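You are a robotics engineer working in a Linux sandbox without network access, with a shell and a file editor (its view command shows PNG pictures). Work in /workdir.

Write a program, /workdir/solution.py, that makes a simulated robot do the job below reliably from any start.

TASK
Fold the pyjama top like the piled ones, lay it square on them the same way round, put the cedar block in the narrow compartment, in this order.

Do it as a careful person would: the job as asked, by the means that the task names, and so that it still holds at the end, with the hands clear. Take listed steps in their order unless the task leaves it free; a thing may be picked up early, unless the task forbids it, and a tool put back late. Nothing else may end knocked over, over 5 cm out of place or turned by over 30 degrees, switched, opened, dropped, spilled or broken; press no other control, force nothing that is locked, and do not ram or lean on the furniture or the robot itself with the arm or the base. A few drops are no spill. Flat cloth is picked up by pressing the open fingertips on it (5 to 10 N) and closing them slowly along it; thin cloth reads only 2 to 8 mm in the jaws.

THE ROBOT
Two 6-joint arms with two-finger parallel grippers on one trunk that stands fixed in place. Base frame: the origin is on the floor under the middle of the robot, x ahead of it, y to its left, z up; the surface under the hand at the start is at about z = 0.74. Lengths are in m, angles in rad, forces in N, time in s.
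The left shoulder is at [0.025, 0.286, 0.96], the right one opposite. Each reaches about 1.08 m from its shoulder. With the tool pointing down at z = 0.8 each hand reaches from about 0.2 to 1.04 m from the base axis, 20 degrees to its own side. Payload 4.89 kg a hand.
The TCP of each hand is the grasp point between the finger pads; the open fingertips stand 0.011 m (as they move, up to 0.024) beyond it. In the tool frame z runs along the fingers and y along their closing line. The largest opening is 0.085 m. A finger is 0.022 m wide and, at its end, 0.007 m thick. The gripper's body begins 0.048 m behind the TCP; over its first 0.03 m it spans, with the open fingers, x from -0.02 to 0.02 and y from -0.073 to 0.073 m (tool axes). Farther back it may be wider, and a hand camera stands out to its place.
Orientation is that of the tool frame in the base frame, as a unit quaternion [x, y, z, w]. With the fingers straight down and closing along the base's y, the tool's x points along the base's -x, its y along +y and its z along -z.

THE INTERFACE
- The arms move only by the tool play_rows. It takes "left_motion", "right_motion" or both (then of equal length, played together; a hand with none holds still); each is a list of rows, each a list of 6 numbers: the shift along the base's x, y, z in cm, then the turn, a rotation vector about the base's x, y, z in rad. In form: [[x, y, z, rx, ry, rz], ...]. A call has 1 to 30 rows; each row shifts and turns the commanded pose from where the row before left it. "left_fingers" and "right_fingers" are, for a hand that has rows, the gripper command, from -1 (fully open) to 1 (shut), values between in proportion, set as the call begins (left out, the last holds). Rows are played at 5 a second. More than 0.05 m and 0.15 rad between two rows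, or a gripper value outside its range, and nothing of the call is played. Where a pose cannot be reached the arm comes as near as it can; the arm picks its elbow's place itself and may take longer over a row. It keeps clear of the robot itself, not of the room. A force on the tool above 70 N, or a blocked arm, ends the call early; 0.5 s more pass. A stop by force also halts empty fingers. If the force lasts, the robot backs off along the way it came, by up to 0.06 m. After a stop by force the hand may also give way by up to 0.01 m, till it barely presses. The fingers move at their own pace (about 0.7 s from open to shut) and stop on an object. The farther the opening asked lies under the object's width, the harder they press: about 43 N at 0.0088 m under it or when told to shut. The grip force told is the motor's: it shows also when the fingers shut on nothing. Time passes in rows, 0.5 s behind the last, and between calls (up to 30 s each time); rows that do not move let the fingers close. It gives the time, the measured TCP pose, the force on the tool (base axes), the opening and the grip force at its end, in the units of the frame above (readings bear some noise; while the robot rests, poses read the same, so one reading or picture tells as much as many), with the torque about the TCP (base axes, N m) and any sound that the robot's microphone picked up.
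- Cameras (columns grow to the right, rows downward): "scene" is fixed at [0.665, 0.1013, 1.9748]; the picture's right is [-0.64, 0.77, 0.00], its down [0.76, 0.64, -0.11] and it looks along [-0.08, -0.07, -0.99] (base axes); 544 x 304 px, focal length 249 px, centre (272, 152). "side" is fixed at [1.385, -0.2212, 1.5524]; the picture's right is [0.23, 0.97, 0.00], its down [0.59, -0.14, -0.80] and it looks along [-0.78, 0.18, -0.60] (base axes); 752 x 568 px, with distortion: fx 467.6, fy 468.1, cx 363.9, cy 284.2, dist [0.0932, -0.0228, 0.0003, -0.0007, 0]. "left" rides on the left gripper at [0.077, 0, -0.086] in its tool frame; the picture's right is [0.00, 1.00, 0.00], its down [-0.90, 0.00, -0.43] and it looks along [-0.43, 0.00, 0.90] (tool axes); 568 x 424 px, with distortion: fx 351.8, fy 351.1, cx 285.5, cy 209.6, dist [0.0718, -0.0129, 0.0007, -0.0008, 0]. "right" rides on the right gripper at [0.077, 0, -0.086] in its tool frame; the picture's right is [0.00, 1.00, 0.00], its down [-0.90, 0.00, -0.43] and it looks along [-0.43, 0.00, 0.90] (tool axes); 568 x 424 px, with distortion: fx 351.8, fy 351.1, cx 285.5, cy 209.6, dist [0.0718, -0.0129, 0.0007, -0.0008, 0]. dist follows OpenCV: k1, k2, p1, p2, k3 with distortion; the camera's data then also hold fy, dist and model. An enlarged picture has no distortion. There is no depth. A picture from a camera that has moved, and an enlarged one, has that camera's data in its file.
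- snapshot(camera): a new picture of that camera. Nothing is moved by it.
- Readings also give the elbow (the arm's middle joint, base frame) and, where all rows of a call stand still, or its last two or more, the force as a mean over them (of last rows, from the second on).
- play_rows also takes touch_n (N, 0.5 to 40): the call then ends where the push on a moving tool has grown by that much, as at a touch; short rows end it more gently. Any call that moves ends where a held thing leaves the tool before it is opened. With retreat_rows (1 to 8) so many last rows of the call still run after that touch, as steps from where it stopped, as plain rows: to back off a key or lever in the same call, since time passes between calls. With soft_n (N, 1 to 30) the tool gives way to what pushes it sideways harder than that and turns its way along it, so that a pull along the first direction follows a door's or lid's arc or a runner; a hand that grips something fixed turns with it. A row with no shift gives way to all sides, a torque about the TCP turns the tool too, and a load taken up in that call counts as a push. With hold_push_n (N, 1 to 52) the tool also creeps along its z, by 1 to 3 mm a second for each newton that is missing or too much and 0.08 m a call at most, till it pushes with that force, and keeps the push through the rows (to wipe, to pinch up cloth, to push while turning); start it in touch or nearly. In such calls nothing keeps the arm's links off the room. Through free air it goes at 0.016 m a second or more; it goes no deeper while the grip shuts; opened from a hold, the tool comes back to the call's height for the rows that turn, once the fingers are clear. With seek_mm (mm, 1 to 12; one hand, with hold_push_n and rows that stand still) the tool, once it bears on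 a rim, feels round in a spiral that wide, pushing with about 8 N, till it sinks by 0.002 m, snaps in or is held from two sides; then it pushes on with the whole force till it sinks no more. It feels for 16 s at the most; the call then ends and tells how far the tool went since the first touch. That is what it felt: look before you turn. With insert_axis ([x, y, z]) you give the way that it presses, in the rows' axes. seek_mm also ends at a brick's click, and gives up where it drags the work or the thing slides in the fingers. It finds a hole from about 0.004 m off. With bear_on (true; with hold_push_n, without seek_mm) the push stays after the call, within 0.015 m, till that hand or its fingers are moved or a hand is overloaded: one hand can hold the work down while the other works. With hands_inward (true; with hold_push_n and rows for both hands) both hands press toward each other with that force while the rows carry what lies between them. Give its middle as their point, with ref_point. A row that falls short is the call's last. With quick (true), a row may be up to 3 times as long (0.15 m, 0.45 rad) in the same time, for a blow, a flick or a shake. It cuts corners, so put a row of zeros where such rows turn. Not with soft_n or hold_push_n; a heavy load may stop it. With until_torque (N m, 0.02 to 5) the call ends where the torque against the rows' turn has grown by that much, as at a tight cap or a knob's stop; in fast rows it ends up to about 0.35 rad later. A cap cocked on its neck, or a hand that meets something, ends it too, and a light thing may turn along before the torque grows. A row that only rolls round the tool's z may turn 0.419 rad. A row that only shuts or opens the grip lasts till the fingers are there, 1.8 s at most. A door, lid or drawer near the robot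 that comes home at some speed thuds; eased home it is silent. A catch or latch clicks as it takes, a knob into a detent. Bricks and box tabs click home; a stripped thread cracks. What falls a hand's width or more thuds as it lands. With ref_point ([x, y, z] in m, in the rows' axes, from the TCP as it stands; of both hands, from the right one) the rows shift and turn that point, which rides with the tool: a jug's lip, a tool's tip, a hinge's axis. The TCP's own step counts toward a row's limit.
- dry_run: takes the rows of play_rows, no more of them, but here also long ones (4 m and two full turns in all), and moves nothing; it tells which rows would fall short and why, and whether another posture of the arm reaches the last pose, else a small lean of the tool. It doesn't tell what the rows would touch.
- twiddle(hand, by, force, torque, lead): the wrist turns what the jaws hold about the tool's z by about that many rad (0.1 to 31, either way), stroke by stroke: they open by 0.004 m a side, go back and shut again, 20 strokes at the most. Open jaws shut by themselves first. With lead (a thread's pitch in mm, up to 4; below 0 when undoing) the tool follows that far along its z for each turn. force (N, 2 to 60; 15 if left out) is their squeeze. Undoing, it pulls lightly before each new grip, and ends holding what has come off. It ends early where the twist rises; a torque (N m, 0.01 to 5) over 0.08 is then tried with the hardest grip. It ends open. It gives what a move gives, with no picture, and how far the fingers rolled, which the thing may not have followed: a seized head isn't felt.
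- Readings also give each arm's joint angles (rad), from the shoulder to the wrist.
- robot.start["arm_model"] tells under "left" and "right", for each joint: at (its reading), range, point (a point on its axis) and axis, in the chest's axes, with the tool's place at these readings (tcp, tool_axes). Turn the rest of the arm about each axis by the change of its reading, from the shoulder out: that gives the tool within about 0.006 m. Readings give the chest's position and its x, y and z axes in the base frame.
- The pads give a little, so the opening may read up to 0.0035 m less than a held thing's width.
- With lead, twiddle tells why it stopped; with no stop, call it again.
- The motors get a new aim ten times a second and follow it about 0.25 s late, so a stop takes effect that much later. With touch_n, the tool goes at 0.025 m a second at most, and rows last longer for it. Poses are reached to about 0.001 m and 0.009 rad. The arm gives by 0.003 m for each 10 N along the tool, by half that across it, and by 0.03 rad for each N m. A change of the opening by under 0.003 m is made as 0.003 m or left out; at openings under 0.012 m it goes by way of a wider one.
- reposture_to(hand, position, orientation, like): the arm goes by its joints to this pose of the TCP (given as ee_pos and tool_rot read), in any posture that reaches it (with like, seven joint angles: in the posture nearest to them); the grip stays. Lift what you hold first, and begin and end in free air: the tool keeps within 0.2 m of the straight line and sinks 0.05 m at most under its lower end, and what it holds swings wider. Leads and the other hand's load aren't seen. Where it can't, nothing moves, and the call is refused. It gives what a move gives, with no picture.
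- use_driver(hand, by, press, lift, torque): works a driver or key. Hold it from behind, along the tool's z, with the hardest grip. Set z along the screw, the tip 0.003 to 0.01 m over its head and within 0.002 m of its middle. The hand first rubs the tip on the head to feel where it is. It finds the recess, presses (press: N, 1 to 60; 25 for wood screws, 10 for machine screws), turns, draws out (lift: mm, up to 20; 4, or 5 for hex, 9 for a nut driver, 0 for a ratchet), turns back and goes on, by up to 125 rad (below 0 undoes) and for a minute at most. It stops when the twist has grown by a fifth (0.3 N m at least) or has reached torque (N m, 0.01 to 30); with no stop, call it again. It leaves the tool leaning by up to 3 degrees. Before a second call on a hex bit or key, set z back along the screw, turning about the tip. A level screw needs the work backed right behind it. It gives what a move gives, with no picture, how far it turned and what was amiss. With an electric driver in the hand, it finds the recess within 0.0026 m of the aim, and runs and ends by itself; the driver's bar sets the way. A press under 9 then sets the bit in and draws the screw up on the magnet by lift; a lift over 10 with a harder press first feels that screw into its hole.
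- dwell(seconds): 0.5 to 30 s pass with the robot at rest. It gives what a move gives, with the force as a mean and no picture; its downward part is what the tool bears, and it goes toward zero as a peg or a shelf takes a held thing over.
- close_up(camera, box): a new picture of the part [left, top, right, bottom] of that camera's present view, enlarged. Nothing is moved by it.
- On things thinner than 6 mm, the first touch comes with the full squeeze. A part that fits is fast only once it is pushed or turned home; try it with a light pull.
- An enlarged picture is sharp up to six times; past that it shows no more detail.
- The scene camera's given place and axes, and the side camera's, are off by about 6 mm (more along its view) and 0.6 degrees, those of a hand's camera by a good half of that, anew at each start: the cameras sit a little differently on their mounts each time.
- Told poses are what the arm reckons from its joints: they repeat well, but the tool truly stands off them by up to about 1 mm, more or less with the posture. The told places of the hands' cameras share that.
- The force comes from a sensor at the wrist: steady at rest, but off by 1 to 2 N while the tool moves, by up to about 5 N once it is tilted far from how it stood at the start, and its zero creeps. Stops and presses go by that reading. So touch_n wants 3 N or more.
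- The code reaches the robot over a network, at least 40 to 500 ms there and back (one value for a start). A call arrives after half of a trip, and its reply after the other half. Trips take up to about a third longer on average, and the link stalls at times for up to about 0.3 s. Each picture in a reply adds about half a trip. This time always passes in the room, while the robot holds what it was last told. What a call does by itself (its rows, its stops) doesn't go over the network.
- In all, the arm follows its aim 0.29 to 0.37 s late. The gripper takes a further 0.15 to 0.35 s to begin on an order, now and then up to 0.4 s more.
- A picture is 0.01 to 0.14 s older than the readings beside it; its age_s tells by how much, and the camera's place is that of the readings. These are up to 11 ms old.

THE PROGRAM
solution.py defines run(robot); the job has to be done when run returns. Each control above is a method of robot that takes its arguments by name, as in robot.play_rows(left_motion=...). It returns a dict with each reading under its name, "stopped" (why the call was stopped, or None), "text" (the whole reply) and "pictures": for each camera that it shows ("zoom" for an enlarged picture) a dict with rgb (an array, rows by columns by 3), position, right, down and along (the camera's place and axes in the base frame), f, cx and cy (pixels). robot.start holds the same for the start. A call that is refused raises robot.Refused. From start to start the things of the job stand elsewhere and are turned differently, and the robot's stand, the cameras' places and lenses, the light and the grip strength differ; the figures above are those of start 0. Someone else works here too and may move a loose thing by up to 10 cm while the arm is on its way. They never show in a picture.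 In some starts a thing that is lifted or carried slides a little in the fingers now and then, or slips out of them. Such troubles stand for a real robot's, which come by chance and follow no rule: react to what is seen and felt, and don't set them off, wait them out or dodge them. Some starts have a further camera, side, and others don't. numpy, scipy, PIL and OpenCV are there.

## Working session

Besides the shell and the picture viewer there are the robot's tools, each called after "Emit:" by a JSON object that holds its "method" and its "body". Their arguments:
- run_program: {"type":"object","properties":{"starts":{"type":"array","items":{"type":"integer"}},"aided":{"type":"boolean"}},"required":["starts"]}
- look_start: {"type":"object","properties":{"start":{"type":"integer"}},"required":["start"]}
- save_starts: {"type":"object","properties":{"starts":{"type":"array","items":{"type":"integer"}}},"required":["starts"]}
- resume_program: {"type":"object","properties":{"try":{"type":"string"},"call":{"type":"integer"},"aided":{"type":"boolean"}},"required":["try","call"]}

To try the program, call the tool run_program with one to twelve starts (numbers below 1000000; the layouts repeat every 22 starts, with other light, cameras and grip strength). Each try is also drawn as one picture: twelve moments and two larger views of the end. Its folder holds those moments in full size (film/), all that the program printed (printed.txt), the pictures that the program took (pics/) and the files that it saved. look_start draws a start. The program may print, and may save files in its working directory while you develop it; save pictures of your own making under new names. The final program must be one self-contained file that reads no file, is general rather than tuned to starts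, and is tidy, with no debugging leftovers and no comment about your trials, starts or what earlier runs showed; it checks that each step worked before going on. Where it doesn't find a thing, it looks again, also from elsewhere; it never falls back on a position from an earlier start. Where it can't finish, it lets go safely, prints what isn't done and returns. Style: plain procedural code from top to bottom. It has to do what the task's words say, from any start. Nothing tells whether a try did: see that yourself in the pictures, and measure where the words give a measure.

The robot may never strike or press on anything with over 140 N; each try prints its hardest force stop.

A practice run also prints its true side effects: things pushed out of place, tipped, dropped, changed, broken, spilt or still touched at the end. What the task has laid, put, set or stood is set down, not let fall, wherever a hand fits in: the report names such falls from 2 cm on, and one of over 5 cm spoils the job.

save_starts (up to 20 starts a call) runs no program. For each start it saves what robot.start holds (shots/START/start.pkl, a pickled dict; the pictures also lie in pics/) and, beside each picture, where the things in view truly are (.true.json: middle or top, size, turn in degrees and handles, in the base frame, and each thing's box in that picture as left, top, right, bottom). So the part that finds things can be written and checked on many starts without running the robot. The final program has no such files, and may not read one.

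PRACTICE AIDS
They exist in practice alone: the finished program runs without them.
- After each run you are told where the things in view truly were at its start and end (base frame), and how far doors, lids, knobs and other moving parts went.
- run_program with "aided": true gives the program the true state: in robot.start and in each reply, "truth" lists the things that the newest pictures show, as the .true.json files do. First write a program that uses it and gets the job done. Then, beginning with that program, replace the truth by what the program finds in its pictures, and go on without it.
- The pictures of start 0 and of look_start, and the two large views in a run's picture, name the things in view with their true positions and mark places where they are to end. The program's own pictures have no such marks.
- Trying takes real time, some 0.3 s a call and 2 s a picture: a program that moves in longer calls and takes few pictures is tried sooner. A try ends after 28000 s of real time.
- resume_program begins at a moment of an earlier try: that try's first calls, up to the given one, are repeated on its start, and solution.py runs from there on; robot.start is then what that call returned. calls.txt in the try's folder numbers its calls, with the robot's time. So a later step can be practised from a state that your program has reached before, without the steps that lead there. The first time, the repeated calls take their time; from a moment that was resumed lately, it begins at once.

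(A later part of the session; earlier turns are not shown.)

```bash
cd /workdir; cat src/40_find.py src/50_shape.py src/55_hold.py
```

```text
# ---------------------------------------------------------------- finding the things

def regions(mask, least_area):
    """The mask's connected regions of at least that area, the largest first."""
    count, labels, stats, _ = cv2.connectedComponentsWithStats(mask.astype(np.uint8), connectivity=4)
    order = 1 + np.argsort(-stats[1:, cv2.CC_STAT_AREA])
    return [labels == k for k in order if stats[k, cv2.CC_STAT_AREA] * MAP_CELL ** 2 >= least_area]


def opened(mask, size):
    kernel = cv2.getStructuringElement(cv2.MORPH_ELLIPSE, (size, size))
    return cv2.morphologyEx(mask.astype(np.uint8), cv2.MORPH_OPEN, kernel) > 0


def mask_points(mask):
    return MAP_ORIGIN + MAP_CELL * np.argwhere(mask)


def bounding_box(points):
    """The smallest rectangle round the points: its frame, x along the long side, and its size."""
    centre, size, degrees = cv2.minAreaRect(np.asarray(points, np.float32))
    angle = np.radians(degrees) + (np.pi / 2 if size[1] > size[0] else 0)
    return np.r_[centre, wrap(angle, np.pi)], np.array(sorted(size, reverse=True))


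def box_corners(frame, size, margin=0.0):
    x, y = np.asarray(size) / 2 + margin
    return to_table(frame, rectangle(-x, x, -y, y))


def learn_table_tint(picture):
    """Take the commonest tint in front of the robot as that of the table."""
    grid = np.stack(np.meshgrid(np.arange(0.5, 0.9, 0.004), np.arange(-0.4, 0.4, 0.004)), -1)
    colours, shown = rectified(picture, at_height(grid, TABLE_Z))
    state["table_tint"].pop(picture["camera"], None)
    values = tints(colours, picture["camera"])[shown]
    plain = values[values[:, 1] < np.percentile(values[:, 1], 30) + 0.12]
    state["table_tint"][picture["camera"]] = np.median(plain, axis=0).astype(np.float32)


def find_things(view):
    """The table and the rough places of the tray, the block and the loose top in a view from above."""
    red, yellow = (cv2.GaussianBlur(view[k], (0, 0), 1.0) for k in ("red", "yellow"))
    bare = opened(view["seen"] & (red < 0.11) & (np.abs(yellow) < 0.25) & (view["bright"] > 0.3), 7)
    tables = regions(bare, 0.2)
    if not tables:
        return {}
    found = {"table": bounding_box(mask_points(tables[0]))}
    on_table = map_polygon(box_corners(*found["table"], -0.006))
    for blob in regions(opened(on_table & view["seen"] & (red + yellow > 0.3), 5), 0.0012):
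        area = blob.sum() * MAP_CELL ** 2
        cloth = (yellow[blob] > 0.5).mean()
        wood = (opened(blob & (yellow < 0.45), 9)).sum() * MAP_CELL ** 2
        if area < 0.008 and np.median(red[blob]) > 0.42 and cloth < 0.5:
            found.setdefault("block", bounding_box(mask_points(blob)))
        elif area > 0.04 and wood > 0.008 and cloth > 0.2:
            frame, size = bounding_box(mask_points(blob))
            frame[2] += np.pi * (to_frame(frame, mask_points(blob & (yellow > 0.5)).mean(0))[0] < 0)
            found.setdefault("tray", (frame, size))
        elif area > 0.012 and cloth > 0.6:
            found.setdefault("top", bounding_box(mask_points(blob)))
    return found


def look_round(wanted=("table", "tray", "block", "top")):
    """Look over the whole table, from more places while a wanted thing is missing."""
    pictures = []
    for x, y, yaw in ((0.3, 0.3, 0.0), (0.58, 0.33, 0.0), (0.55, 0.2, 0.9), (0.6, 0.5, -0.9), (0.35, 0.55, 0.3)):
        travel({h: pose((x, y * SIDE[h]), 0.46, yaw * SIDE[h]) for h in HANDS}, {h: OPEN for h in HANDS})
        pictures += [snapshot(h) for h in HANDS]
        if len(pictures) < 4:
            continue
        for picture in pictures[2:4]:
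            learn_table_tint(picture)
        view = top_view(pictures, TABLE_Z + 0.01)
        found = find_things(view)
        dump('round', pictures); dbg(found); show('round', view, [box_corners(*b) for b in found.values()]) #DBG
        if all(name in found for name in wanted):
            state.update({name: found[name] for name in wanted})
            return
    raise Failed("could not find the " + ", ".join(name for name in wanted if name not in found))


def calibrate_cameras():
    """Each hand looks from several sides at the tray or at the top, whichever is on its side."""
    tray_hand = max(HANDS, key=lambda h: SIDE[h] * (state["tray"][0][1] - state["top"][0][1]))
    targets = {tray_hand: state["tray"][0][:2], OTHER[tray_hand]: state["top"][0][:2]}
    pictures = {h: [] for h in HANDS}
    for turn, distance, slant in ((-1.1, 0.36, 0.3), (-0.4, 0.42, 0.55), (0.2, 0.34, 0.15), (1.1, 0.38, 0.35)):
        travel({h: view_pose(h, at_height(t, TABLE_Z + 0.03), distance, turn, slant) for h, t in targets.items()})
        for hand in HANDS:
            pictures[hand].append(snapshot(hand))
    dump('calib', pictures) #DBG
    for hand in HANDS:
        calibrate(hand, pictures[hand])


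def map_free_space():
    free = map_polygon(box_corners(*state["table"]))
    for name, margin in (("tray", 0.0), ("block", 0.01)):
        free &= ~map_polygon(box_corners(*state[name], margin))
    state["room"] = signed_distance(free)


def without_tray(picture):
    """The picture with the tray and its pile marked as hidden."""
    corners = box_corners(*state["tray"], 0.004)
    outline = project(picture, np.vstack([at_height(corners, TABLE_Z + z) for z in (0.0, 0.05)]))
    clear = picture["clear"].copy()
    cv2.fillConvexPoly(clear, cv2.convexHull(np.clip(outline, -5000, 5000).astype(np.int32)), 0)
    return dict(picture, clear=clear)


def cloth_in(pictures, z=TABLE_Z + 0.003):
    """The loose top in these pictures: its outline as a map, where its print shows, and if it is all in view."""
    view = top_view([without_tray(p) for p in pictures], z)
    on_table = map_polygon(box_corners(*state["table"], -0.002))
    yellow = view["seen"] & on_table & (view["yellow"] > 0.34) & (view["red"] < view["yellow"])
    blobs = regions(opened(yellow, 3), 0.008)
    if not blobs:
        return None
    level = np.median(view["bright"][blobs[0]])
    white = view["seen"] & ~yellow & (view["bright"] > max(1.12 * level, 1.22)) & (view["red"] < 0.25)
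    white &= signed_distance(blobs[0]) > -0.025
    solid = ndimage.binary_fill_holes(cv2.morphologyEx((blobs[0] | opened(white, 3)).astype(np.uint8),
                                                       cv2.MORPH_CLOSE, np.ones((3, 3), np.uint8)))
    mask = regions(solid, 0.008)[0]
    depth = cv2.GaussianBlur(signed_distance(mask), (0, 0), 0.8)
    rim = (depth < 0) & (depth > -0.006) & (state["room"] > 0.02)
    points = mask_points(mask)
    contour = max(cv2.findContours(mask.astype(np.uint8), cv2.RETR_EXTERNAL, cv2.CHAIN_APPROX_NONE)[0], key=len)
    return {"mask": mask, "depth": depth, "points": points, "centre": points.mean(0), "view": view,
            "outline": MAP_ORIGIN + MAP_CELL * contour[:, 0, ::-1], "area": mask.sum() * MAP_CELL ** 2,
            "print": opened(white & mask, 3), "whole": (rim & ~view["seen"]).sum() < 20, "pictures": pictures}


def look_at_top(near, height=0.003):
    """Look with both hands at the loose top, which should lie near that point."""
    pictures = []
    for attempt in range(4):
        goals = {}
        for hand in HANDS:
            spot = np.array([np.clip(near[0] - 0.11 - 0.06 * (attempt % 2), 0.3, 0.72), near[1] + 0.15 * SIDE[hand]])
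            if spare_reach(hand, spot, 0.43, 0.12) > 0:
                goals[hand] = pose(spot, 0.43)
        if len(goals) < 2:
            hand = nearer_hand(near)
            goals = {hand: view_pose(hand, at_height(near, TABLE_Z), 0.56, (0.0, 0.6, -0.6, 0.0)[attempt], 0.2)}
        travel(goals, {h: OPEN for h in goals})
        pictures += [snapshot(h) for h in goals]
        cloth = cloth_in(pictures, TABLE_Z + height)
        if cloth is None:
            look_round(("top",))
            near, pictures = state["top"][0][:2], []
            continue
        dump('top', pictures) #DBG
        if cloth["whole"]:
            break
        near = cloth["centre"]
    if cloth is None:
        raise Failed("the top is not to be seen")
    return cloth


# ---------------------------------------------------------------- the top's shape

# One half of the top lying flat. x runs from the tips of the collar toward the hem, y sideways.
HALF_OUTLINE = np.array([[0.018, 0.0], [0.0145, 0.028], [0.0, 0.051], [0.012, 0.063], [0.021, 0.08], [0.047, 0.14],
                         [0.112, 0.246], [0.196, 0.194], [0.187, 0.158], [0.42, 0.155], [0.42, 0.0]])
OUTLINE = np.vstack([HALF_OUTLINE[::-1] * [1, -1], HALF_OUTLINE[1:-1]])
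COLLAR = along_line(np.vstack([HALF_OUTLINE[4:0:-1] * [1, -1], HALF_OUTLINE[:5]]), 0.003)
COLLAR_TIP, CUFF, HEM_CORNER = HALF_OUTLINE[[2, 6, 9]]
SHOULDER = np.array([0.057, 0.155])
LENGTH = HEM_CORNER[0]
BOTH_SIDES = np.array([[1, 1], [1, -1]])


def fit_line(depth, line, frame, scale=0.002):
    """Shift and turn the frame until the line given in it lies on the outline of a depth map."""
    return least_squares(lambda f: map_values(depth, to_table(f, line)), frame, loss="cauchy",
                         f_scale=scale, x_scale=[0.01, 0.01, 0.1], max_nfev=30).x


def collar_misfit(cloth, frame, line):
    collar, neck, shoulders = (map_values(cloth["depth"], to_table(frame, points))
                               for points in (line, [[0.06, 0]], [0.042, 0.128] * BOTH_SIDES))
    return np.abs(collar).mean() + max(0, 0.02 - neck[0]) + 0.2 * max(0, np.abs(shoulders).max() - 0.018)


def find_collar(cloth):
    """The top's frame, if its collar and both its shoulders show in the outline."""
    outline = along_line(cloth["outline"], 0.004, closed=True)
    guesses = [np.r_[(a + b) / 2, heading(b - a) + turn] for turn in (np.pi / 2, -np.pi / 2)
               for a, b in zip(np.roll(outline, 14, 0), np.roll(outline, -14, 0))]
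    fits = []
    for guess in sorted(guesses, key=lambda g: collar_misfit(cloth, g, COLLAR))[:12]:
        for line in (COLLAR * [1, width] for width in (0.93, 1.0, 1.08)):
            frame = fit_line(cloth["depth"], line, guess)
            covered = cloth["mask"][map_polygon(to_table(frame, OUTLINE))]
            stray = max(0, 0.95 - covered.sum() / cloth["mask"].sum())
            fits.append((collar_misfit(cloth, frame, line) + 0.01 * stray - 0.005 * (covered.mean() - 0.45), frame))
    misfit, frame = min(fits, key=lambda fit: fit[0])
    cloth['misfit'] = misfit #DBG
    return frame if misfit < 0.0027 else None


def shoulder_points(cloth, frame):
    """The outer ends of the shoulders: where the outline has led equally far from the collar's tips."""
    outline = to_frame(frame, cloth["outline"])
    points = []
    for mirror in BOTH_SIDES:
        reach = np.linalg.norm(outline - COLLAR_TIP * mirror, axis=1) - np.linalg.norm(SHOULDER - COLLAR_TIP)
        points.append(outline[np.argmin(5 * np.abs(reach) + np.linalg.norm(outline - SHOULDER * mirror, axis=1))])
    return to_table(frame, points)


def find_hem(cloth):
    """The ends of a straight edge as long as the hem that starts at a square corner, if there is one."""
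    corners = cv2.approxPolyDP(cloth["outline"].astype(np.float32), 0.011, True)[:, 0].astype(float)
    found = []
    for ring in (corners, corners[::-1]):
        for before, corner, end in zip(np.roll(ring, 1, 0), ring, np.roll(ring, -1, 0)):
            side, hem = before - corner, end - corner
            inside, beyond = map_values(cloth["depth"], [corner + 0.3 * (side + hem), end + 0.03 * unit(hem)])
            square = abs(unit(side) @ unit(hem)) < 0.42 and np.linalg.norm(side) > 0.17
            if square and inside > 0.03 and beyond < -0.005 and 0.25 < np.linalg.norm(hem) < 0.335:
                found.append((abs(np.linalg.norm(hem) - 0.3), np.array([corner, end]), unit(-side)))
    return min(found, key=lambda f: f[0])[1:] if found else None


def shows_front(cloth, frame):
    """Whether the print or the seam of the front's deep neckline is to be seen."""
    across = np.linspace(-0.036, 0.036, 25)
    neckline = np.stack([0.061 - 14 * across ** 2, across], -1)
    shades = np.array([map_values(cloth["view"]["bright"], to_table(frame, neckline + [shift, 0]))
                       for shift in np.arange(-0.008, 0.017, 0.002)])
    seam = np.median(shades[4:] / shades[:-4], axis=1).max()
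    chest = map_polygon(to_table(frame, rectangle(0.08, 0.24, -0.08, 0.08)))
    printed = (cloth["print"] & chest).sum() * MAP_CELL ** 2
    dbg('seam %.3f print %.4f' % (seam, printed)) #DBG
    return printed > 0.0003 or (seam > 1.09 and cloth["area"] < 0.12)


def outermost(cloth, frame, way, x_range=(-1.0, 1.0)):
    """The point of the outline, in the frame, that lies farthest in a direction."""
    outline = to_frame(frame, cloth["outline"])
    outline = outline[(outline[:, 0] > x_range[0]) & (outline[:, 0] < x_range[1])]
    if not len(outline):
        raise Failed("the top is not where it was")
    extent = outline @ way
    return outline[extent > extent.max() - 0.002].mean(0)


def hem_corners(cloth, frame):
    return np.array([outermost(cloth, frame, way) for way in BOTH_SIDES])


def cuffs(cloth, frame):
    return np.array([outermost(cloth, frame, way, (0.0, 0.22)) for way in BOTH_SIDES * [-0.1, 1]])


def squared(cloth, collar):
    """The frame at the collar whose x runs through the middle of the hem."""
    return collar + [0, 0, heading(hem_corners(cloth, collar).mean(0))]


def flaw_of(cloth, collar, leniency):
    """What keeps the top from counting as spread out on its bed, front down, or None."""
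    frame, bed = squared(cloth, collar), state["bed"]
    hem, sleeves = hem_corners(cloth, frame), np.abs(cuffs(cloth, frame)[:, 1])
    body = map_polygon(to_table(frame, rectangle(0.06, LENGTH - 0.025, -0.135, 0.135)))
    dbg('body', hem.ravel(), 'cuffs', cuffs(cloth, frame).ravel(), 'skew %.3f' % (frame[2] - collar[2]), 'cover %.3f' % cloth["mask"][body].mean()) #DBG
    checks = {"its front is up": not shows_front(cloth, frame),
              "it is not drawn out": hem[:, 0].mean() > LENGTH - 0.025 and cloth["mask"][body].mean() > 0.98,
              "its hem is not spread": hem[0, 1] - hem[1, 1] > 0.275,
              "it lies askew": abs(hem[0, 0] - hem[1, 0]) < 0.036 and abs(frame[2] - collar[2]) < 0.11 + 0.01 * leniency,
              "a sleeve is not spread": sleeves.min() > 0.22 - 0.007 * leniency,
              "it is off its bed": np.linalg.norm(frame[:2] - bed[:2]) < 0.07 and abs(wrap(frame[2] - bed[2])) < 0.25}
    return next((flaw for flaw, fine in checks.items() if not fine), None)


def farthest_ends(cloth):
    """The two points of the outline that lie farthest apart."""
    hull = cv2.convexHull(cloth["outline"].astype(np.float32))[:, 0].astype(float)
    gaps = np.linalg.norm(hull[:, None] - hull, axis=-1)
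    return hull[list(np.unravel_index(gaps.argmax(), gaps.shape))]


# ---------------------------------------------------------------- taking hold of cloth

EDGE_PINCH = 0.024      # openings with which the fingertips are set on an edge, on an end and on a fold
END_PINCH = 0.032
FOLD_PINCH = 0.04


def end_spot(cloth, end):
    """The spot nearest to an end at which both fingertips rest on cloth, and their closing direction."""
    pads = np.array([[s * (END_PINCH / 2 + d), w] for s in (-1, 1) for d in (0.0, 0.006) for w in (-0.008, 0, 0.008)])
    places = cloth["points"][np.linalg.norm(cloth["points"] - end, axis=1) < 0.07]
    crowding = np.maximum(0.03 - map_values(state["room"], places), 0)
    options = []
    for closing in np.arange(0, np.pi, np.pi / 12):
        cover = np.clip(map_values(cloth["depth"], places[:, None] + to_table([0, 0, closing], pads)), -0.01, 0.002)
        cost = np.linalg.norm(places - end, axis=1) - 6 * cover.mean(1) + 2 * crowding
        spot, hand = places[cost.argmin()], nearer_hand(end)
        options.append((cost.min() + 0.3 * lean_cost(grip_pose(hand, spot, 0, closing + np.pi / 2)), spot, closing))
    return min(options, key=lambda option: option[0])[1:]


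def edge_spot(cloth, point, outward, inset=0.011):
    """The spot a little inside the cloth's edge on a line through a point."""
    steps = np.arange(-0.05, 0.05, 0.001)
    inside = steps[map_values(cloth["depth"], point + steps[:, None] * outward) > 0]
    if not len(inside):
        raise Failed("no cloth where it was expected")
    return point + (inside.max() - inset) * outward


def yaws_for(closing):
    """The yaws at which the fingers close along that direction."""
    yaw = wrap(closing - np.pi / 2, np.pi)
    return [yaw, yaw - np.copysign(np.pi, yaw)]


def grip_pose(hand, spot, height, yaw):
    """A pose for gripping. Where it must lean to reach, it does so with both fingertips level if it can."""
    way = direction(yaw) * np.copysign(1, direction(yaw) @ (spot - shoulder(hand)[:2]))
    poses = np.array([pose(spot, height + 0.011 * np.sin(lean), yaw, pointing(way, lean))
                      for lean in np.arange(0, 0.55, 0.02)])
    spans = stretch(hand, poses)
    level = poses[np.argmax(spans < FULL_STRETCH - 0.002)] if spans.min() < FULL_STRETCH - 0.002 else poses[spans.argmin()]
    return lean_to_reach(hand, level[None])[0]


def lean_cost(grip):
    """A cost for a grip's lean, high where it lifts one fingertip above the other."""
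    return 0.1 * np.linalg.norm(grip[4:]) + 0.7 * abs(grip[4:] @ direction(grip[3]))


def two_hand_grips(spots, closings, plans, height=0.0):
    """Share two spots between the hands and choose their yaws so that a plan is easiest to carry out.

    plans(grips, order) yields each hand's further poses with a merit; order tells which spot each hand has.
    Returns the best plan's score, its grips and its further poses."""
    options = []
    for order in ({"left": 0, "right": 1}, {"left": 1, "right": 0}):
        if min(spare_reach(h, spots[k], height, 0.5) for h, k in order.items()) < -0.02:
            continue
        for yaws in itertools.product(*(yaws_for(closings[order[h]]) for h in HANDS)):
            grips = {h: grip_pose(h, spots[order[h]], height, yaw) for h, yaw in zip(HANDS, yaws)}
            if ease({h: np.array([g + RAISED, g]) for h, g in grips.items()}) < 0.004:
                continue
            cost = 0.002 * np.abs(yaws).sum() + sum(map(lean_cost, grips.values()))
            for further, merit in plans(grips, order):
                margin = ease({h: np.vstack([grips[h], further[h], further[h][-1] + RAISED]) for h in HANDS})
                if margin > 0.004:
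                    options.append((merit + min(margin, 0.04) - cost, grips, further, margin))
    if not options:
        raise Failed("the two spots cannot be held at once")
    dbg('grips', [round(o[0], 3) for o in options], max(options, key=lambda o: o[0])[3], max(options, key=lambda o: o[0])[1]) #DBG
    return max(options, key=lambda option: option[0])[:3]


def check_hold(hands):
    if not all(holds_cloth(h) for h in hands):
        raise Failed("the fingers hold no cloth")


def close_on_cloth(grips, width):
    """Press the open fingertips on the cloth at these poses, close them and lift them a little."""
    hands = list(grips)
    if any(state["shut"][h] for h in hands):
        hold_still(hands, 1, {h: width for h in hands})
    move({h: [g + [0, 0, 0.004, 0, 0, 0]] for h, g in grips.items()}, step=0.04)
    for _ in range(9):
        before = {h: measured_pose(h)[2] for h in hands}
        hold_still(hands, 3, hold_push_n=7)
        if all(before[h] - measured_pose(h)[2] < 0.006 or state["reading"][h + "_contact_force"][2] > 3 for h in hands):
            break
    hs('pressed', hands) #DBG
    hold_still(hands, 3, {h: 0.0 for h in hands}, hold_push_n=7)
    hs('pinched', hands) #DBG
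    play({h: [[0, 0, 0.75, 0, 0, 0]] * 2 + [[0] * 6] * 2 for h in hands})
    hs('lifted', hands) #DBG


def pinch(grips, width):
    """Take hold of the cloth at these poses. A hand that gets too little tries again, opened wider."""
    travel({h: g + RAISED for h, g in grips.items()}, {h: width for h in grips})
    pending = grips
    for wider in (0.0, 0.006, 0.014):
        close_on_cloth(pending, width + wider)
        pending = {h: g for h, g in grips.items() if opening(h) < 0.0014}
        if not pending:
            break
    check_hold(grips)


def let_go(hands, away=(0.0, 0.0), width=0.022):
    """Open the fingers and leave the cloth, upward and a little to one side."""
    hold_still(hands, 1, {h: width for h in hands})
    away = np.asarray(away, float)
    move({h: [shifted(h, *(0.02 * away), 0.02), shifted(h, *(0.03 * away), 0.11)] for h in hands})


def put_down():
    """Lower whatever cloth the hands still hold to the free table and let it go."""
    holding = [h for h in HANDS if holds_cloth(h)]
    low = [h for h in HANDS if h not in holding and measured_pose(h)[2] < TABLE_Z + 0.1]
    if low:
        let_go(low, width=max(0.022, *(opening(h) for h in low)))
    if not holding:
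        return
    if len(holding) == 1:
        move({OTHER[holding[0]]: [rest_pose(OTHER[holding[0]])]})
    places = {h: measured_pose(h) for h in holding}
    middle = np.mean([p[:2] for p in places.values()], axis=0)
    shift = np.zeros(2)
    if min(map_values(state["room"], [p[:2]])[0] for p in places.values()) < 0.12:
        shift = to_table(state["bed"], (LENGTH / 2, 0)) - middle
        height = max(0.35, *(p[2] - TABLE_Z for p in places.values()))
        move({h: [pose(p[:2], height, p[3]), pose(p[:2] + shift, height, p[3])] for h, p in places.items()})
    move({h: [pose(p[:2] + shift, 0.03, p[3])] for h, p in places.items()})
    let_go(holding)


def pull_taut(most):
    """Draw the hands apart until the cloth between them pulls, by that much at most."""
    apart = unit(measured_pose("left")[:2] - measured_pose("right")[:2])
    move({h: [shifted(h, *(SIDE[h] * apart * most / 2))] for h in HANDS}, step=0.005, touch_n=3)
    span = np.linalg.norm(measured_pose("left")[:2] - measured_pose("right")[:2])
    dbg('taut', span, [opening(h) for h in HANDS]) #DBG
    return span


def line_turn(grips, frame, sides):
    """The turn that brings the line between the hands across a frame, the left hand on that side of it."""
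    line = heading(grips["left"][:2] - grips["right"][:2])
    return wrap(frame[2] + (sides - 1) * np.pi / 2) - wrap(line - np.pi / 2)



def halfway(first, second):
    """The hands' poses half way between two pairs of poses, with the line between them kept at its length."""
    middle = {h: (first[h] + second[h]) / 2 for h in HANDS}
    line = middle["left"][:2] - middle["right"][:2]
    span = np.mean([np.linalg.norm(pair["left"][:2] - pair["right"][:2]) for pair in (first, second)])
    return {h: middle[h] + np.r_[SIDE[h] * (span * unit(line) - line) / 2, 0, 0, 0, 0] for h in HANDS}
```

```bash
cd /workdir; cat src/60_spread.py src/70_fold.py
```

```text
# ---------------------------------------------------------------- spreading the top

SHORT_RUN = 0.26        # so far the top is drawn along when only its upper part has to lie flat


def best_place(footprint, reaches, near, angles, liking=lambda angle: 0.0):
    """The frame in which a footprint has most room and the hands reach best, with its score.

    Each reach is (hand, point in the frame, height, greatest lean)."""
    grid = np.array(list(itertools.product(np.arange(0.2, 1.1, 0.0125), np.arange(-0.6, 0.61, 0.025))))
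    edge = along_line(footprint, 0.04, closed=True)
    options = []
    for angle in angles:
        room = map_values(state["room"], grid[:, None] + to_table([0, 0, angle], edge)).min(1)
        spare = np.min([spare_reach(hand, grid + to_table([0, 0, angle], point), height, lean)
                        for hand, point, height, lean in reaches], axis=0)
        score = np.minimum(room, 0.06) + 4 * np.minimum(room - 0.012, 0) + np.minimum(spare, 0.04)
        score += np.minimum(spare, 0) + liking(angle) - 0.03 * np.linalg.norm(grid - near, axis=1)
        options.append((np.r_[grid[score.argmax()], angle], score.max()))
    return max(options, key=lambda option: option[1])


def folding_ease(bed):
    """The score of the hardest of the three folds for a top that lies on this bed."""
    try:
        sides = [plan_side_fold(bed, CUFF * mirror, HEM_CORNER * mirror)[0] for mirror in BOTH_SIDES]
        return min(*sides, plan_hem_fold(bed, [LENGTH - 0.01, 0.07] * BOTH_SIDES)[0])
    except Failed:
        return -1.0


def choose_beds():
    """Choose where the top is folded, its collar away from the pile's, and where it is laid to turn it round."""
    sides = -np.sign(np.cos(state["pile"][2]))
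    reaches = []
    for hand in HANDS:
        own = [1, sides * SIDE[hand]]
        reaches += [(hand, HEM_CORNER * own, 0, 0.0), (hand, CUFF * own, 0, 0.0), (hand, SHOULDER * own, 0, -0.2),
                    (hand, (LENGTH + 0.06, SHOULDER[1] * own[1]), LENGTH, 0.9)]
    options = []
    for turn, y in itertools.product((0, 0.15, -0.15, 0.3, -0.3, 0.45, -0.45, 0.6, -0.6), (0, 0.15, -0.15)):
        angle = (1 - sides) * np.pi / 2 + turn
        bed, score = best_place(OUTLINE, reaches, (0.55, y) - direction(angle) * LENGTH / 2, [angle])
        if score > max([option[0] for option in options], default=-9) - 0.04:
            options.append((score + folding_ease(bed) - 0.01 * abs(turn), bed))
        if options[-1][0] > 0.125:
            break
    dbg('bed options', len(options), max(o[0] for o in options)) #DBG
    state["bed"] = max(options, key=lambda option: option[0])[1]
    reaches = [(h, SHOULDER * side, 0, 0.0) for h in HANDS for side in BOTH_SIDES]
    reaches += [(h, (SHORT_RUN + 0.05, 0.14 * SIDE[h]), LENGTH, 0.9) for h in HANDS]
    state["cross_bed"], _ = best_place(rectangle(0, SHORT_RUN + 0.08, -0.2, 0.2), reaches, (0.5, 0), (-np.pi / 2, np.pi / 2))
    dbg('beds', state["bed"], state["cross_bed"]) #DBG


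def draw_out(cloth, end):
    """Hang the top from one end and lay it down lengthwise. Returns where that end and the other lie."""
    spot, closing = end_spot(cloth, end)
    hand = nearer_hand(spot)
    reaches = [(hand, (-0.31, 0), 0.55, 0.6), (hand, (0.25, 0), 0, 0.0), (OTHER[hand], (-0.27, 0), 0, 0.0)]
    frame, _ = best_place(rectangle(-0.3, 0.28, -0.13, 0.13), reaches + [(hand, (-0.25, 0), 0, 0.0)], spot,
                          np.arange(-np.pi, np.pi, np.pi / 12), lambda angle: -0.02 * abs(np.cos(angle)))
    start, finish = to_table(frame, [(-0.31, 0), (0.25, 0)])
    yaw = min(yaws_for(closing), key=lambda y: abs(y - heading(spot - shoulder(hand)[:2])))
    last_yaw = yaws_for(frame[2])[0]
    travel({hand: pose(spot, 0.2, yaw), OTHER[hand]: rest_pose(OTHER[hand])})
    pinch({hand: grip_pose(hand, spot, 0.002, yaw)}, END_PINCH)
    move({hand: [pose((spot + cloth["centre"]) / 2, 0.3, yaw), pose(cloth["centre"], 0.5, yaw), pose(start, 0.55, last_yaw)]})
    hold_still([hand], 2)
    check_hold([hand])
    move({hand: [pose(start, 0.51, last_yaw), pose(finish, 0.01, last_yaw)]})
    let_go([hand], direction(frame[2]))
    return finish, start


def lift_and_lay(spots, closings, width, span, depth, places, lean=0.0):
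    """Hang the top between two spots, pull it taut and lay it down with the held edge leading.

    places(order) lists frames whose x runs from the held edge back along the cloth, each with the side
    of it that the left hand takes, the length of the way and a merit. Returns the middle of the place."""
    def plans(grips, order):
        slack = min(np.linalg.norm(spots[0] - spots[1]), span - 0.015)
        for frame, sides, run, merit in places(order):
            turn = line_turn(grips, frame, sides)
            route = [(run, slack, depth + 0.035, 0), (run, span, depth + 0.01, 0), (run - 0.1, span, depth - 0.04, 0),
                     (0.1, span, 0.105, lean), (0, span, 0.008, lean)]
            lifted = {h: pose(g[:2], 0.18, g[3]) for h, g in grips.items()}
            laying = [{h: pose(to_table(frame, (x, sides * SIDE[h] * y / 2)), z, g[3] + turn, pointing(direction(frame[2]), a))
                       for h, g in grips.items()} for x, y, z, a in route]
            pairs = [lifted, halfway(lifted, laying[0])] + laying
            yield {h: np.array([pair[h] for pair in pairs]) for h in HANDS}, merit - 0.01 * abs(turn)

    _, grips, further = two_hand_grips(spots, closings, plans)
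    pinch(grips, width)
    move({h: further[h][:3] for h in HANDS})
    taut = pull_taut(span + 0.03 - np.linalg.norm(further["left"][2, :2] - further["right"][2, :2]))
    check_hold(HANDS)
    dsnap('hang') #DBG
    apart = unit(further["left"][-1, :2] - further["right"][-1, :2])
    for hand in HANDS:
        further[hand][3:, :2] += SIDE[hand] * apart * (taut - 0.006 - span) / 2
    move({h: further[h][3:] for h in HANDS}, step=0.035)
    if width < 0.03: dsnap('laid', r=110) #DBG
    let_go(HANDS, unit(further["left"][-1, :2] - further["left"][-2, :2]))
    return np.mean([further[h][[4, -1], :2] for h in HANDS], axis=(0, 1))


def spread_between_ends(cloth, ends):
    """Hold the top by two opposite ends and lay it down doubled along the line between them."""
    spots, closings = zip(*(end_spot(cloth, end) for end in ends))
    options = []
    for sides in (1, -1):
        reaches = [(h, (x, 0.25 * sides * SIDE[h]), z, lean) for h in HANDS
                   for x, z, lean in ((0, 0, 0.2), (0.36, 0.34, 0.7))]
        reaches += [(h, (0.2, 0.05 * sides * SIDE[OTHER[h]]), 0, 0.0) for h in HANDS]
        frame, score = best_place(rectangle(-0.04, 0.31, -0.28, 0.28), reaches, cloth["centre"],
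                                  np.arange(-np.pi, np.pi, np.pi / 12), lambda angle: 0.02 * sides * np.cos(angle))
        options.append((frame, sides, 0.36, score))
    return lift_and_lay(spots, closings, END_PINCH, 0.49, 0.3, lambda order: options)


def spread_by_hem(cloth, corners, outward):
    """Hang the top by its hem and lay it on its bed, so that its collar shows."""
    inward = unit(corners[::-1] - corners)
    outward = unit(outward - (outward @ inward[0]) * inward[0])
    spots = [edge_spot(cloth, corner + 0.017 * way, outward, 0.012) for corner, way in zip(corners, inward)]
    frame = np.r_[to_table(state["bed"], (LENGTH - 0.01, 0)), state["bed"][2] + np.pi]
    places = [(frame, np.sign(np.cos(frame[2])), LENGTH + 0.03, 0.0)]
    return lift_and_lay(spots, [heading(outward)] * 2, EDGE_PINCH, 0.275, LENGTH - 0.01, lambda order: places, 0.4)


def spread_by_shoulders(cloth, frame):
    """Hang the top by its shoulders and lay it on its bed front down, or crosswise if the arms would cross."""
    spots = [edge_spot(cloth, point, -direction(frame[2]), 0.012) for point in shoulder_points(cloth, frame)]
    bed, cross_bed = (np.r_[to_table(state[k], (SHOULDER[0] + 0.01, 0)), state[k][2]] for k in ("bed", "cross_bed"))
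    sides = np.sign(np.cos(bed[2]))
    left_spot = int((sides > 0) == shows_front(cloth, frame))

    def places(order):
        if order["left"] == left_spot:
            return [(bed, sides, LENGTH + 0.02, 0.15)]
        return [(cross_bed, side, SHORT_RUN, 0.0) for side in (1, -1)]

    return lift_and_lay(spots, [frame[2]] * 2, EDGE_PINCH, 2 * SHOULDER[1], LENGTH - SHOULDER[0], places, 0.5)


def spread_top():
    """Work on the top until it lies flat on its bed, front down. Returns what is seen of it and its frame."""
    near, held, by_shoulders, nearly_flat = state["top"][0][:2], None, 0, 0
    for _ in range(VAR.get('rounds', 24)):
        try:
            cloth = look_at_top(near)
            near, last_held, held = cloth["centre"], held, None
            collar, hem, ends = find_collar(cloth), find_hem(cloth), farthest_ends(cloth)
            dbg('top: %.3f long, %.3f m2, collar %.1f' % (np.linalg.norm(ends[0] - ends[1]), cloth['area'], 1000 * cloth['misfit']), truth1()) #DBG
            show('top', cloth['view'], [to_table(collar, OUTLINE)] if collar is not None else [], cloth) #DBG
            flaw = "its collar does not show" if collar is None else flaw_of(cloth, collar, min(nearly_flat, 3))
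            if flaw is None:
                return cloth, squared(cloth, collar)
            nearly_flat += cloth["area"] > 0.125
            if collar is not None and by_shoulders < 4:
                say(f"spreading the top by its shoulders: {flaw}")
                by_shoulders += 1
                near = spread_by_shoulders(cloth, collar)
                continue
            by_shoulders = 0
            if hem is not None:
                say("spreading the top by its hem")
                near = spread_by_hem(cloth, *hem)
            elif last_held is not None and np.linalg.norm(ends[0] - ends[1]) > 0.46:
                say("spreading the top between two ends")
                near = spread_between_ends(cloth, ends)
            else:
                say("drawing the top out by one end")
                gaps = -np.linalg.norm(ends - (0.5, 0), axis=1) if last_held is None else np.linalg.norm(ends - last_held, axis=1)
                held, tail = draw_out(cloth, ends[gaps.argmax()])
                near = (held + tail) / 2
        except Failed as trouble:
            say(f"once more: {trouble}")
            put_down()
    raise Failed("the top would not lie flat")

# ---------------------------------------------------------------- folding the top

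FOLD_LENGTH = 0.225
FOLD_WIDTHS = (0.09, 0.087)    # from the middle to a side fold, at the shoulder and at the hem


def plan_fold(spots, goals, closing, lean, landing, height=0.0):
    """Plan how an edge, pinched at two spots, is carried over in an arc to lie at the goals."""
    def plans(grips, order):
        further = {}
        for hand, k in order.items():
            way = goals[k] - spots[k]
            rise = 0.3 * np.linalg.norm(way) + 0.008
            further[hand] = np.array([pose(spots[k] + way * (1 - np.cos(a)) / 2, rise * np.sin(a) + landing * a / np.pi,
                                           grips[hand][3], pointing(-unit(way), lean * a / np.pi))
                                      for a in np.linspace(0, np.pi, 7)[1:]])
        yield further, 0.0

    return two_hand_grips(spots, [closing] * 2, plans, height)


def plan_side_fold(frame, cuff, corner):
    """Plan the fold of one side in over the back, by the tip of its sleeve and the corner of the hem."""
    side = np.sign(cuff[1])
    spots = np.array([cuff + [0.005, -0.012 * side], corner + [-0.017, -0.01 * side]])
    goals = spots * [1, -1] + 2 * np.outer(np.add(FOLD_WIDTHS, 0.003), [0, side])
    return plan_fold(to_table(frame, spots), to_table(frame, goals), frame[2] + np.pi / 2, 0.6, 0.012 + 0.003 * (side < 0))


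def plan_hem_fold(frame, spots):
    """Plan the fold of the lower half up over the sleeves."""
    goals = np.stack([2 * FOLD_LENGTH - spots[:, 0], spots[:, 1] - spots[:, 1].mean()], -1)
    return plan_fold(to_table(frame, spots), to_table(frame, goals), frame[2], 0.5, 0.022, 0.002)


def fold_over(plan):
    _, grips, further = plan
    pinch(grips, EDGE_PINCH)
    move(further, step=0.025)
    check_hold(HANDS)
    hs('landed') #DBG
    let_go(HANDS, unit(further["left"][-1, :2] - grips["left"][:2]))


def end_spots(cloth, frame, length, inset):
    """Two spots on the end of the folded top that lies away from its collar, each near one side."""
    edges = [outermost(cloth, frame, side * [0, 1], (length - 0.07, length - 0.02))[1] for side in BOTH_SIDES]
    return np.array([edge_spot(cloth, to_table(frame, (length, y - inset * side[1])), direction(frame[2]), 0.01)
                     for y, side in zip(edges, BOTH_SIDES)])


def side_widths(cloth, frame, length):
    """How far the cloth reaches to either side, in bands from the shoulders on."""
    starts = np.arange(0.04, length - 0.05, 0.03)
    return np.array([[abs(outermost(cloth, frame, side * [0, 1], (x, x + 0.03))[1]) for x in starts] for side in BOTH_SIDES])


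def fold_top(cloth, frame):
    """Fold the flat top into a packet. Returns what is seen of it and its frame."""
    for side in (0, 1):
        say("folding a side in")
        fold_over(plan_side_fold(frame, cuffs(cloth, frame)[side], hem_corners(cloth, frame)[side]))
        cloth = look_at_top(to_table(frame, (LENGTH / 2, 0)), 0.006)
        collar = fit_line(cloth["depth"], COLLAR[4:-4], frame)
        dbg('fold look', to_frame(frame, collar[:2]), collar[2] - frame[2], truth1()) #DBG
        if np.linalg.norm(collar[:2] - frame[:2]) < 0.03:
            frame = np.r_[collar[:2], frame[2]]
        show('fold', cloth['view'], [to_table(frame, rectangle(0, LENGTH, -0.09, 0.09))], cloth, 0.26) #DBG
        widths = side_widths(cloth, frame, LENGTH)[:side + 1]
        dbg('widths', widths.min(1), widths.max(1)) #DBG
        if widths.max() > 0.108 or widths.min() < 0.065:
            raise Failed("a side fold is off its line")
    say("folding the hem up")
    fold_over(plan_hem_fold(frame, to_frame(frame, end_spots(cloth, frame, LENGTH, 0.015))))
    return look_at_packet(frame)


def look_at_packet(frame):
    """Look at the folded top and check its size. Returns what is seen of it, its frame and its length."""
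    cloth = look_at_top(to_table(frame, (FOLD_LENGTH / 2, 0)), 0.012)
    box, size = bounding_box(cloth["outline"])
    angle = frame[2] + wrap(box[2] - frame[2], np.pi / 2)
    outline = to_frame(np.r_[box[:2], angle], cloth["outline"])
    length, width = np.ptp(outline, axis=0)
    frame = np.r_[box[:2] - length / 2 * direction(angle), angle]
    show('fold', cloth['view'], [to_table(frame, rectangle(0, length, -width / 2, width / 2))], cloth, 0.26) #DBG
    dbg('packet %.3f x %.3f fill %.3f' % (length, width, cloth["area"] / (length * width)), truth1()) #DBG
    if np.abs([length, width] - PILE_SIZE).max() > 0.02 or cloth["area"] < 0.85 * length * width:
        raise Failed("the folded top is not of the piled ones' size")
    return cloth, frame, length
```

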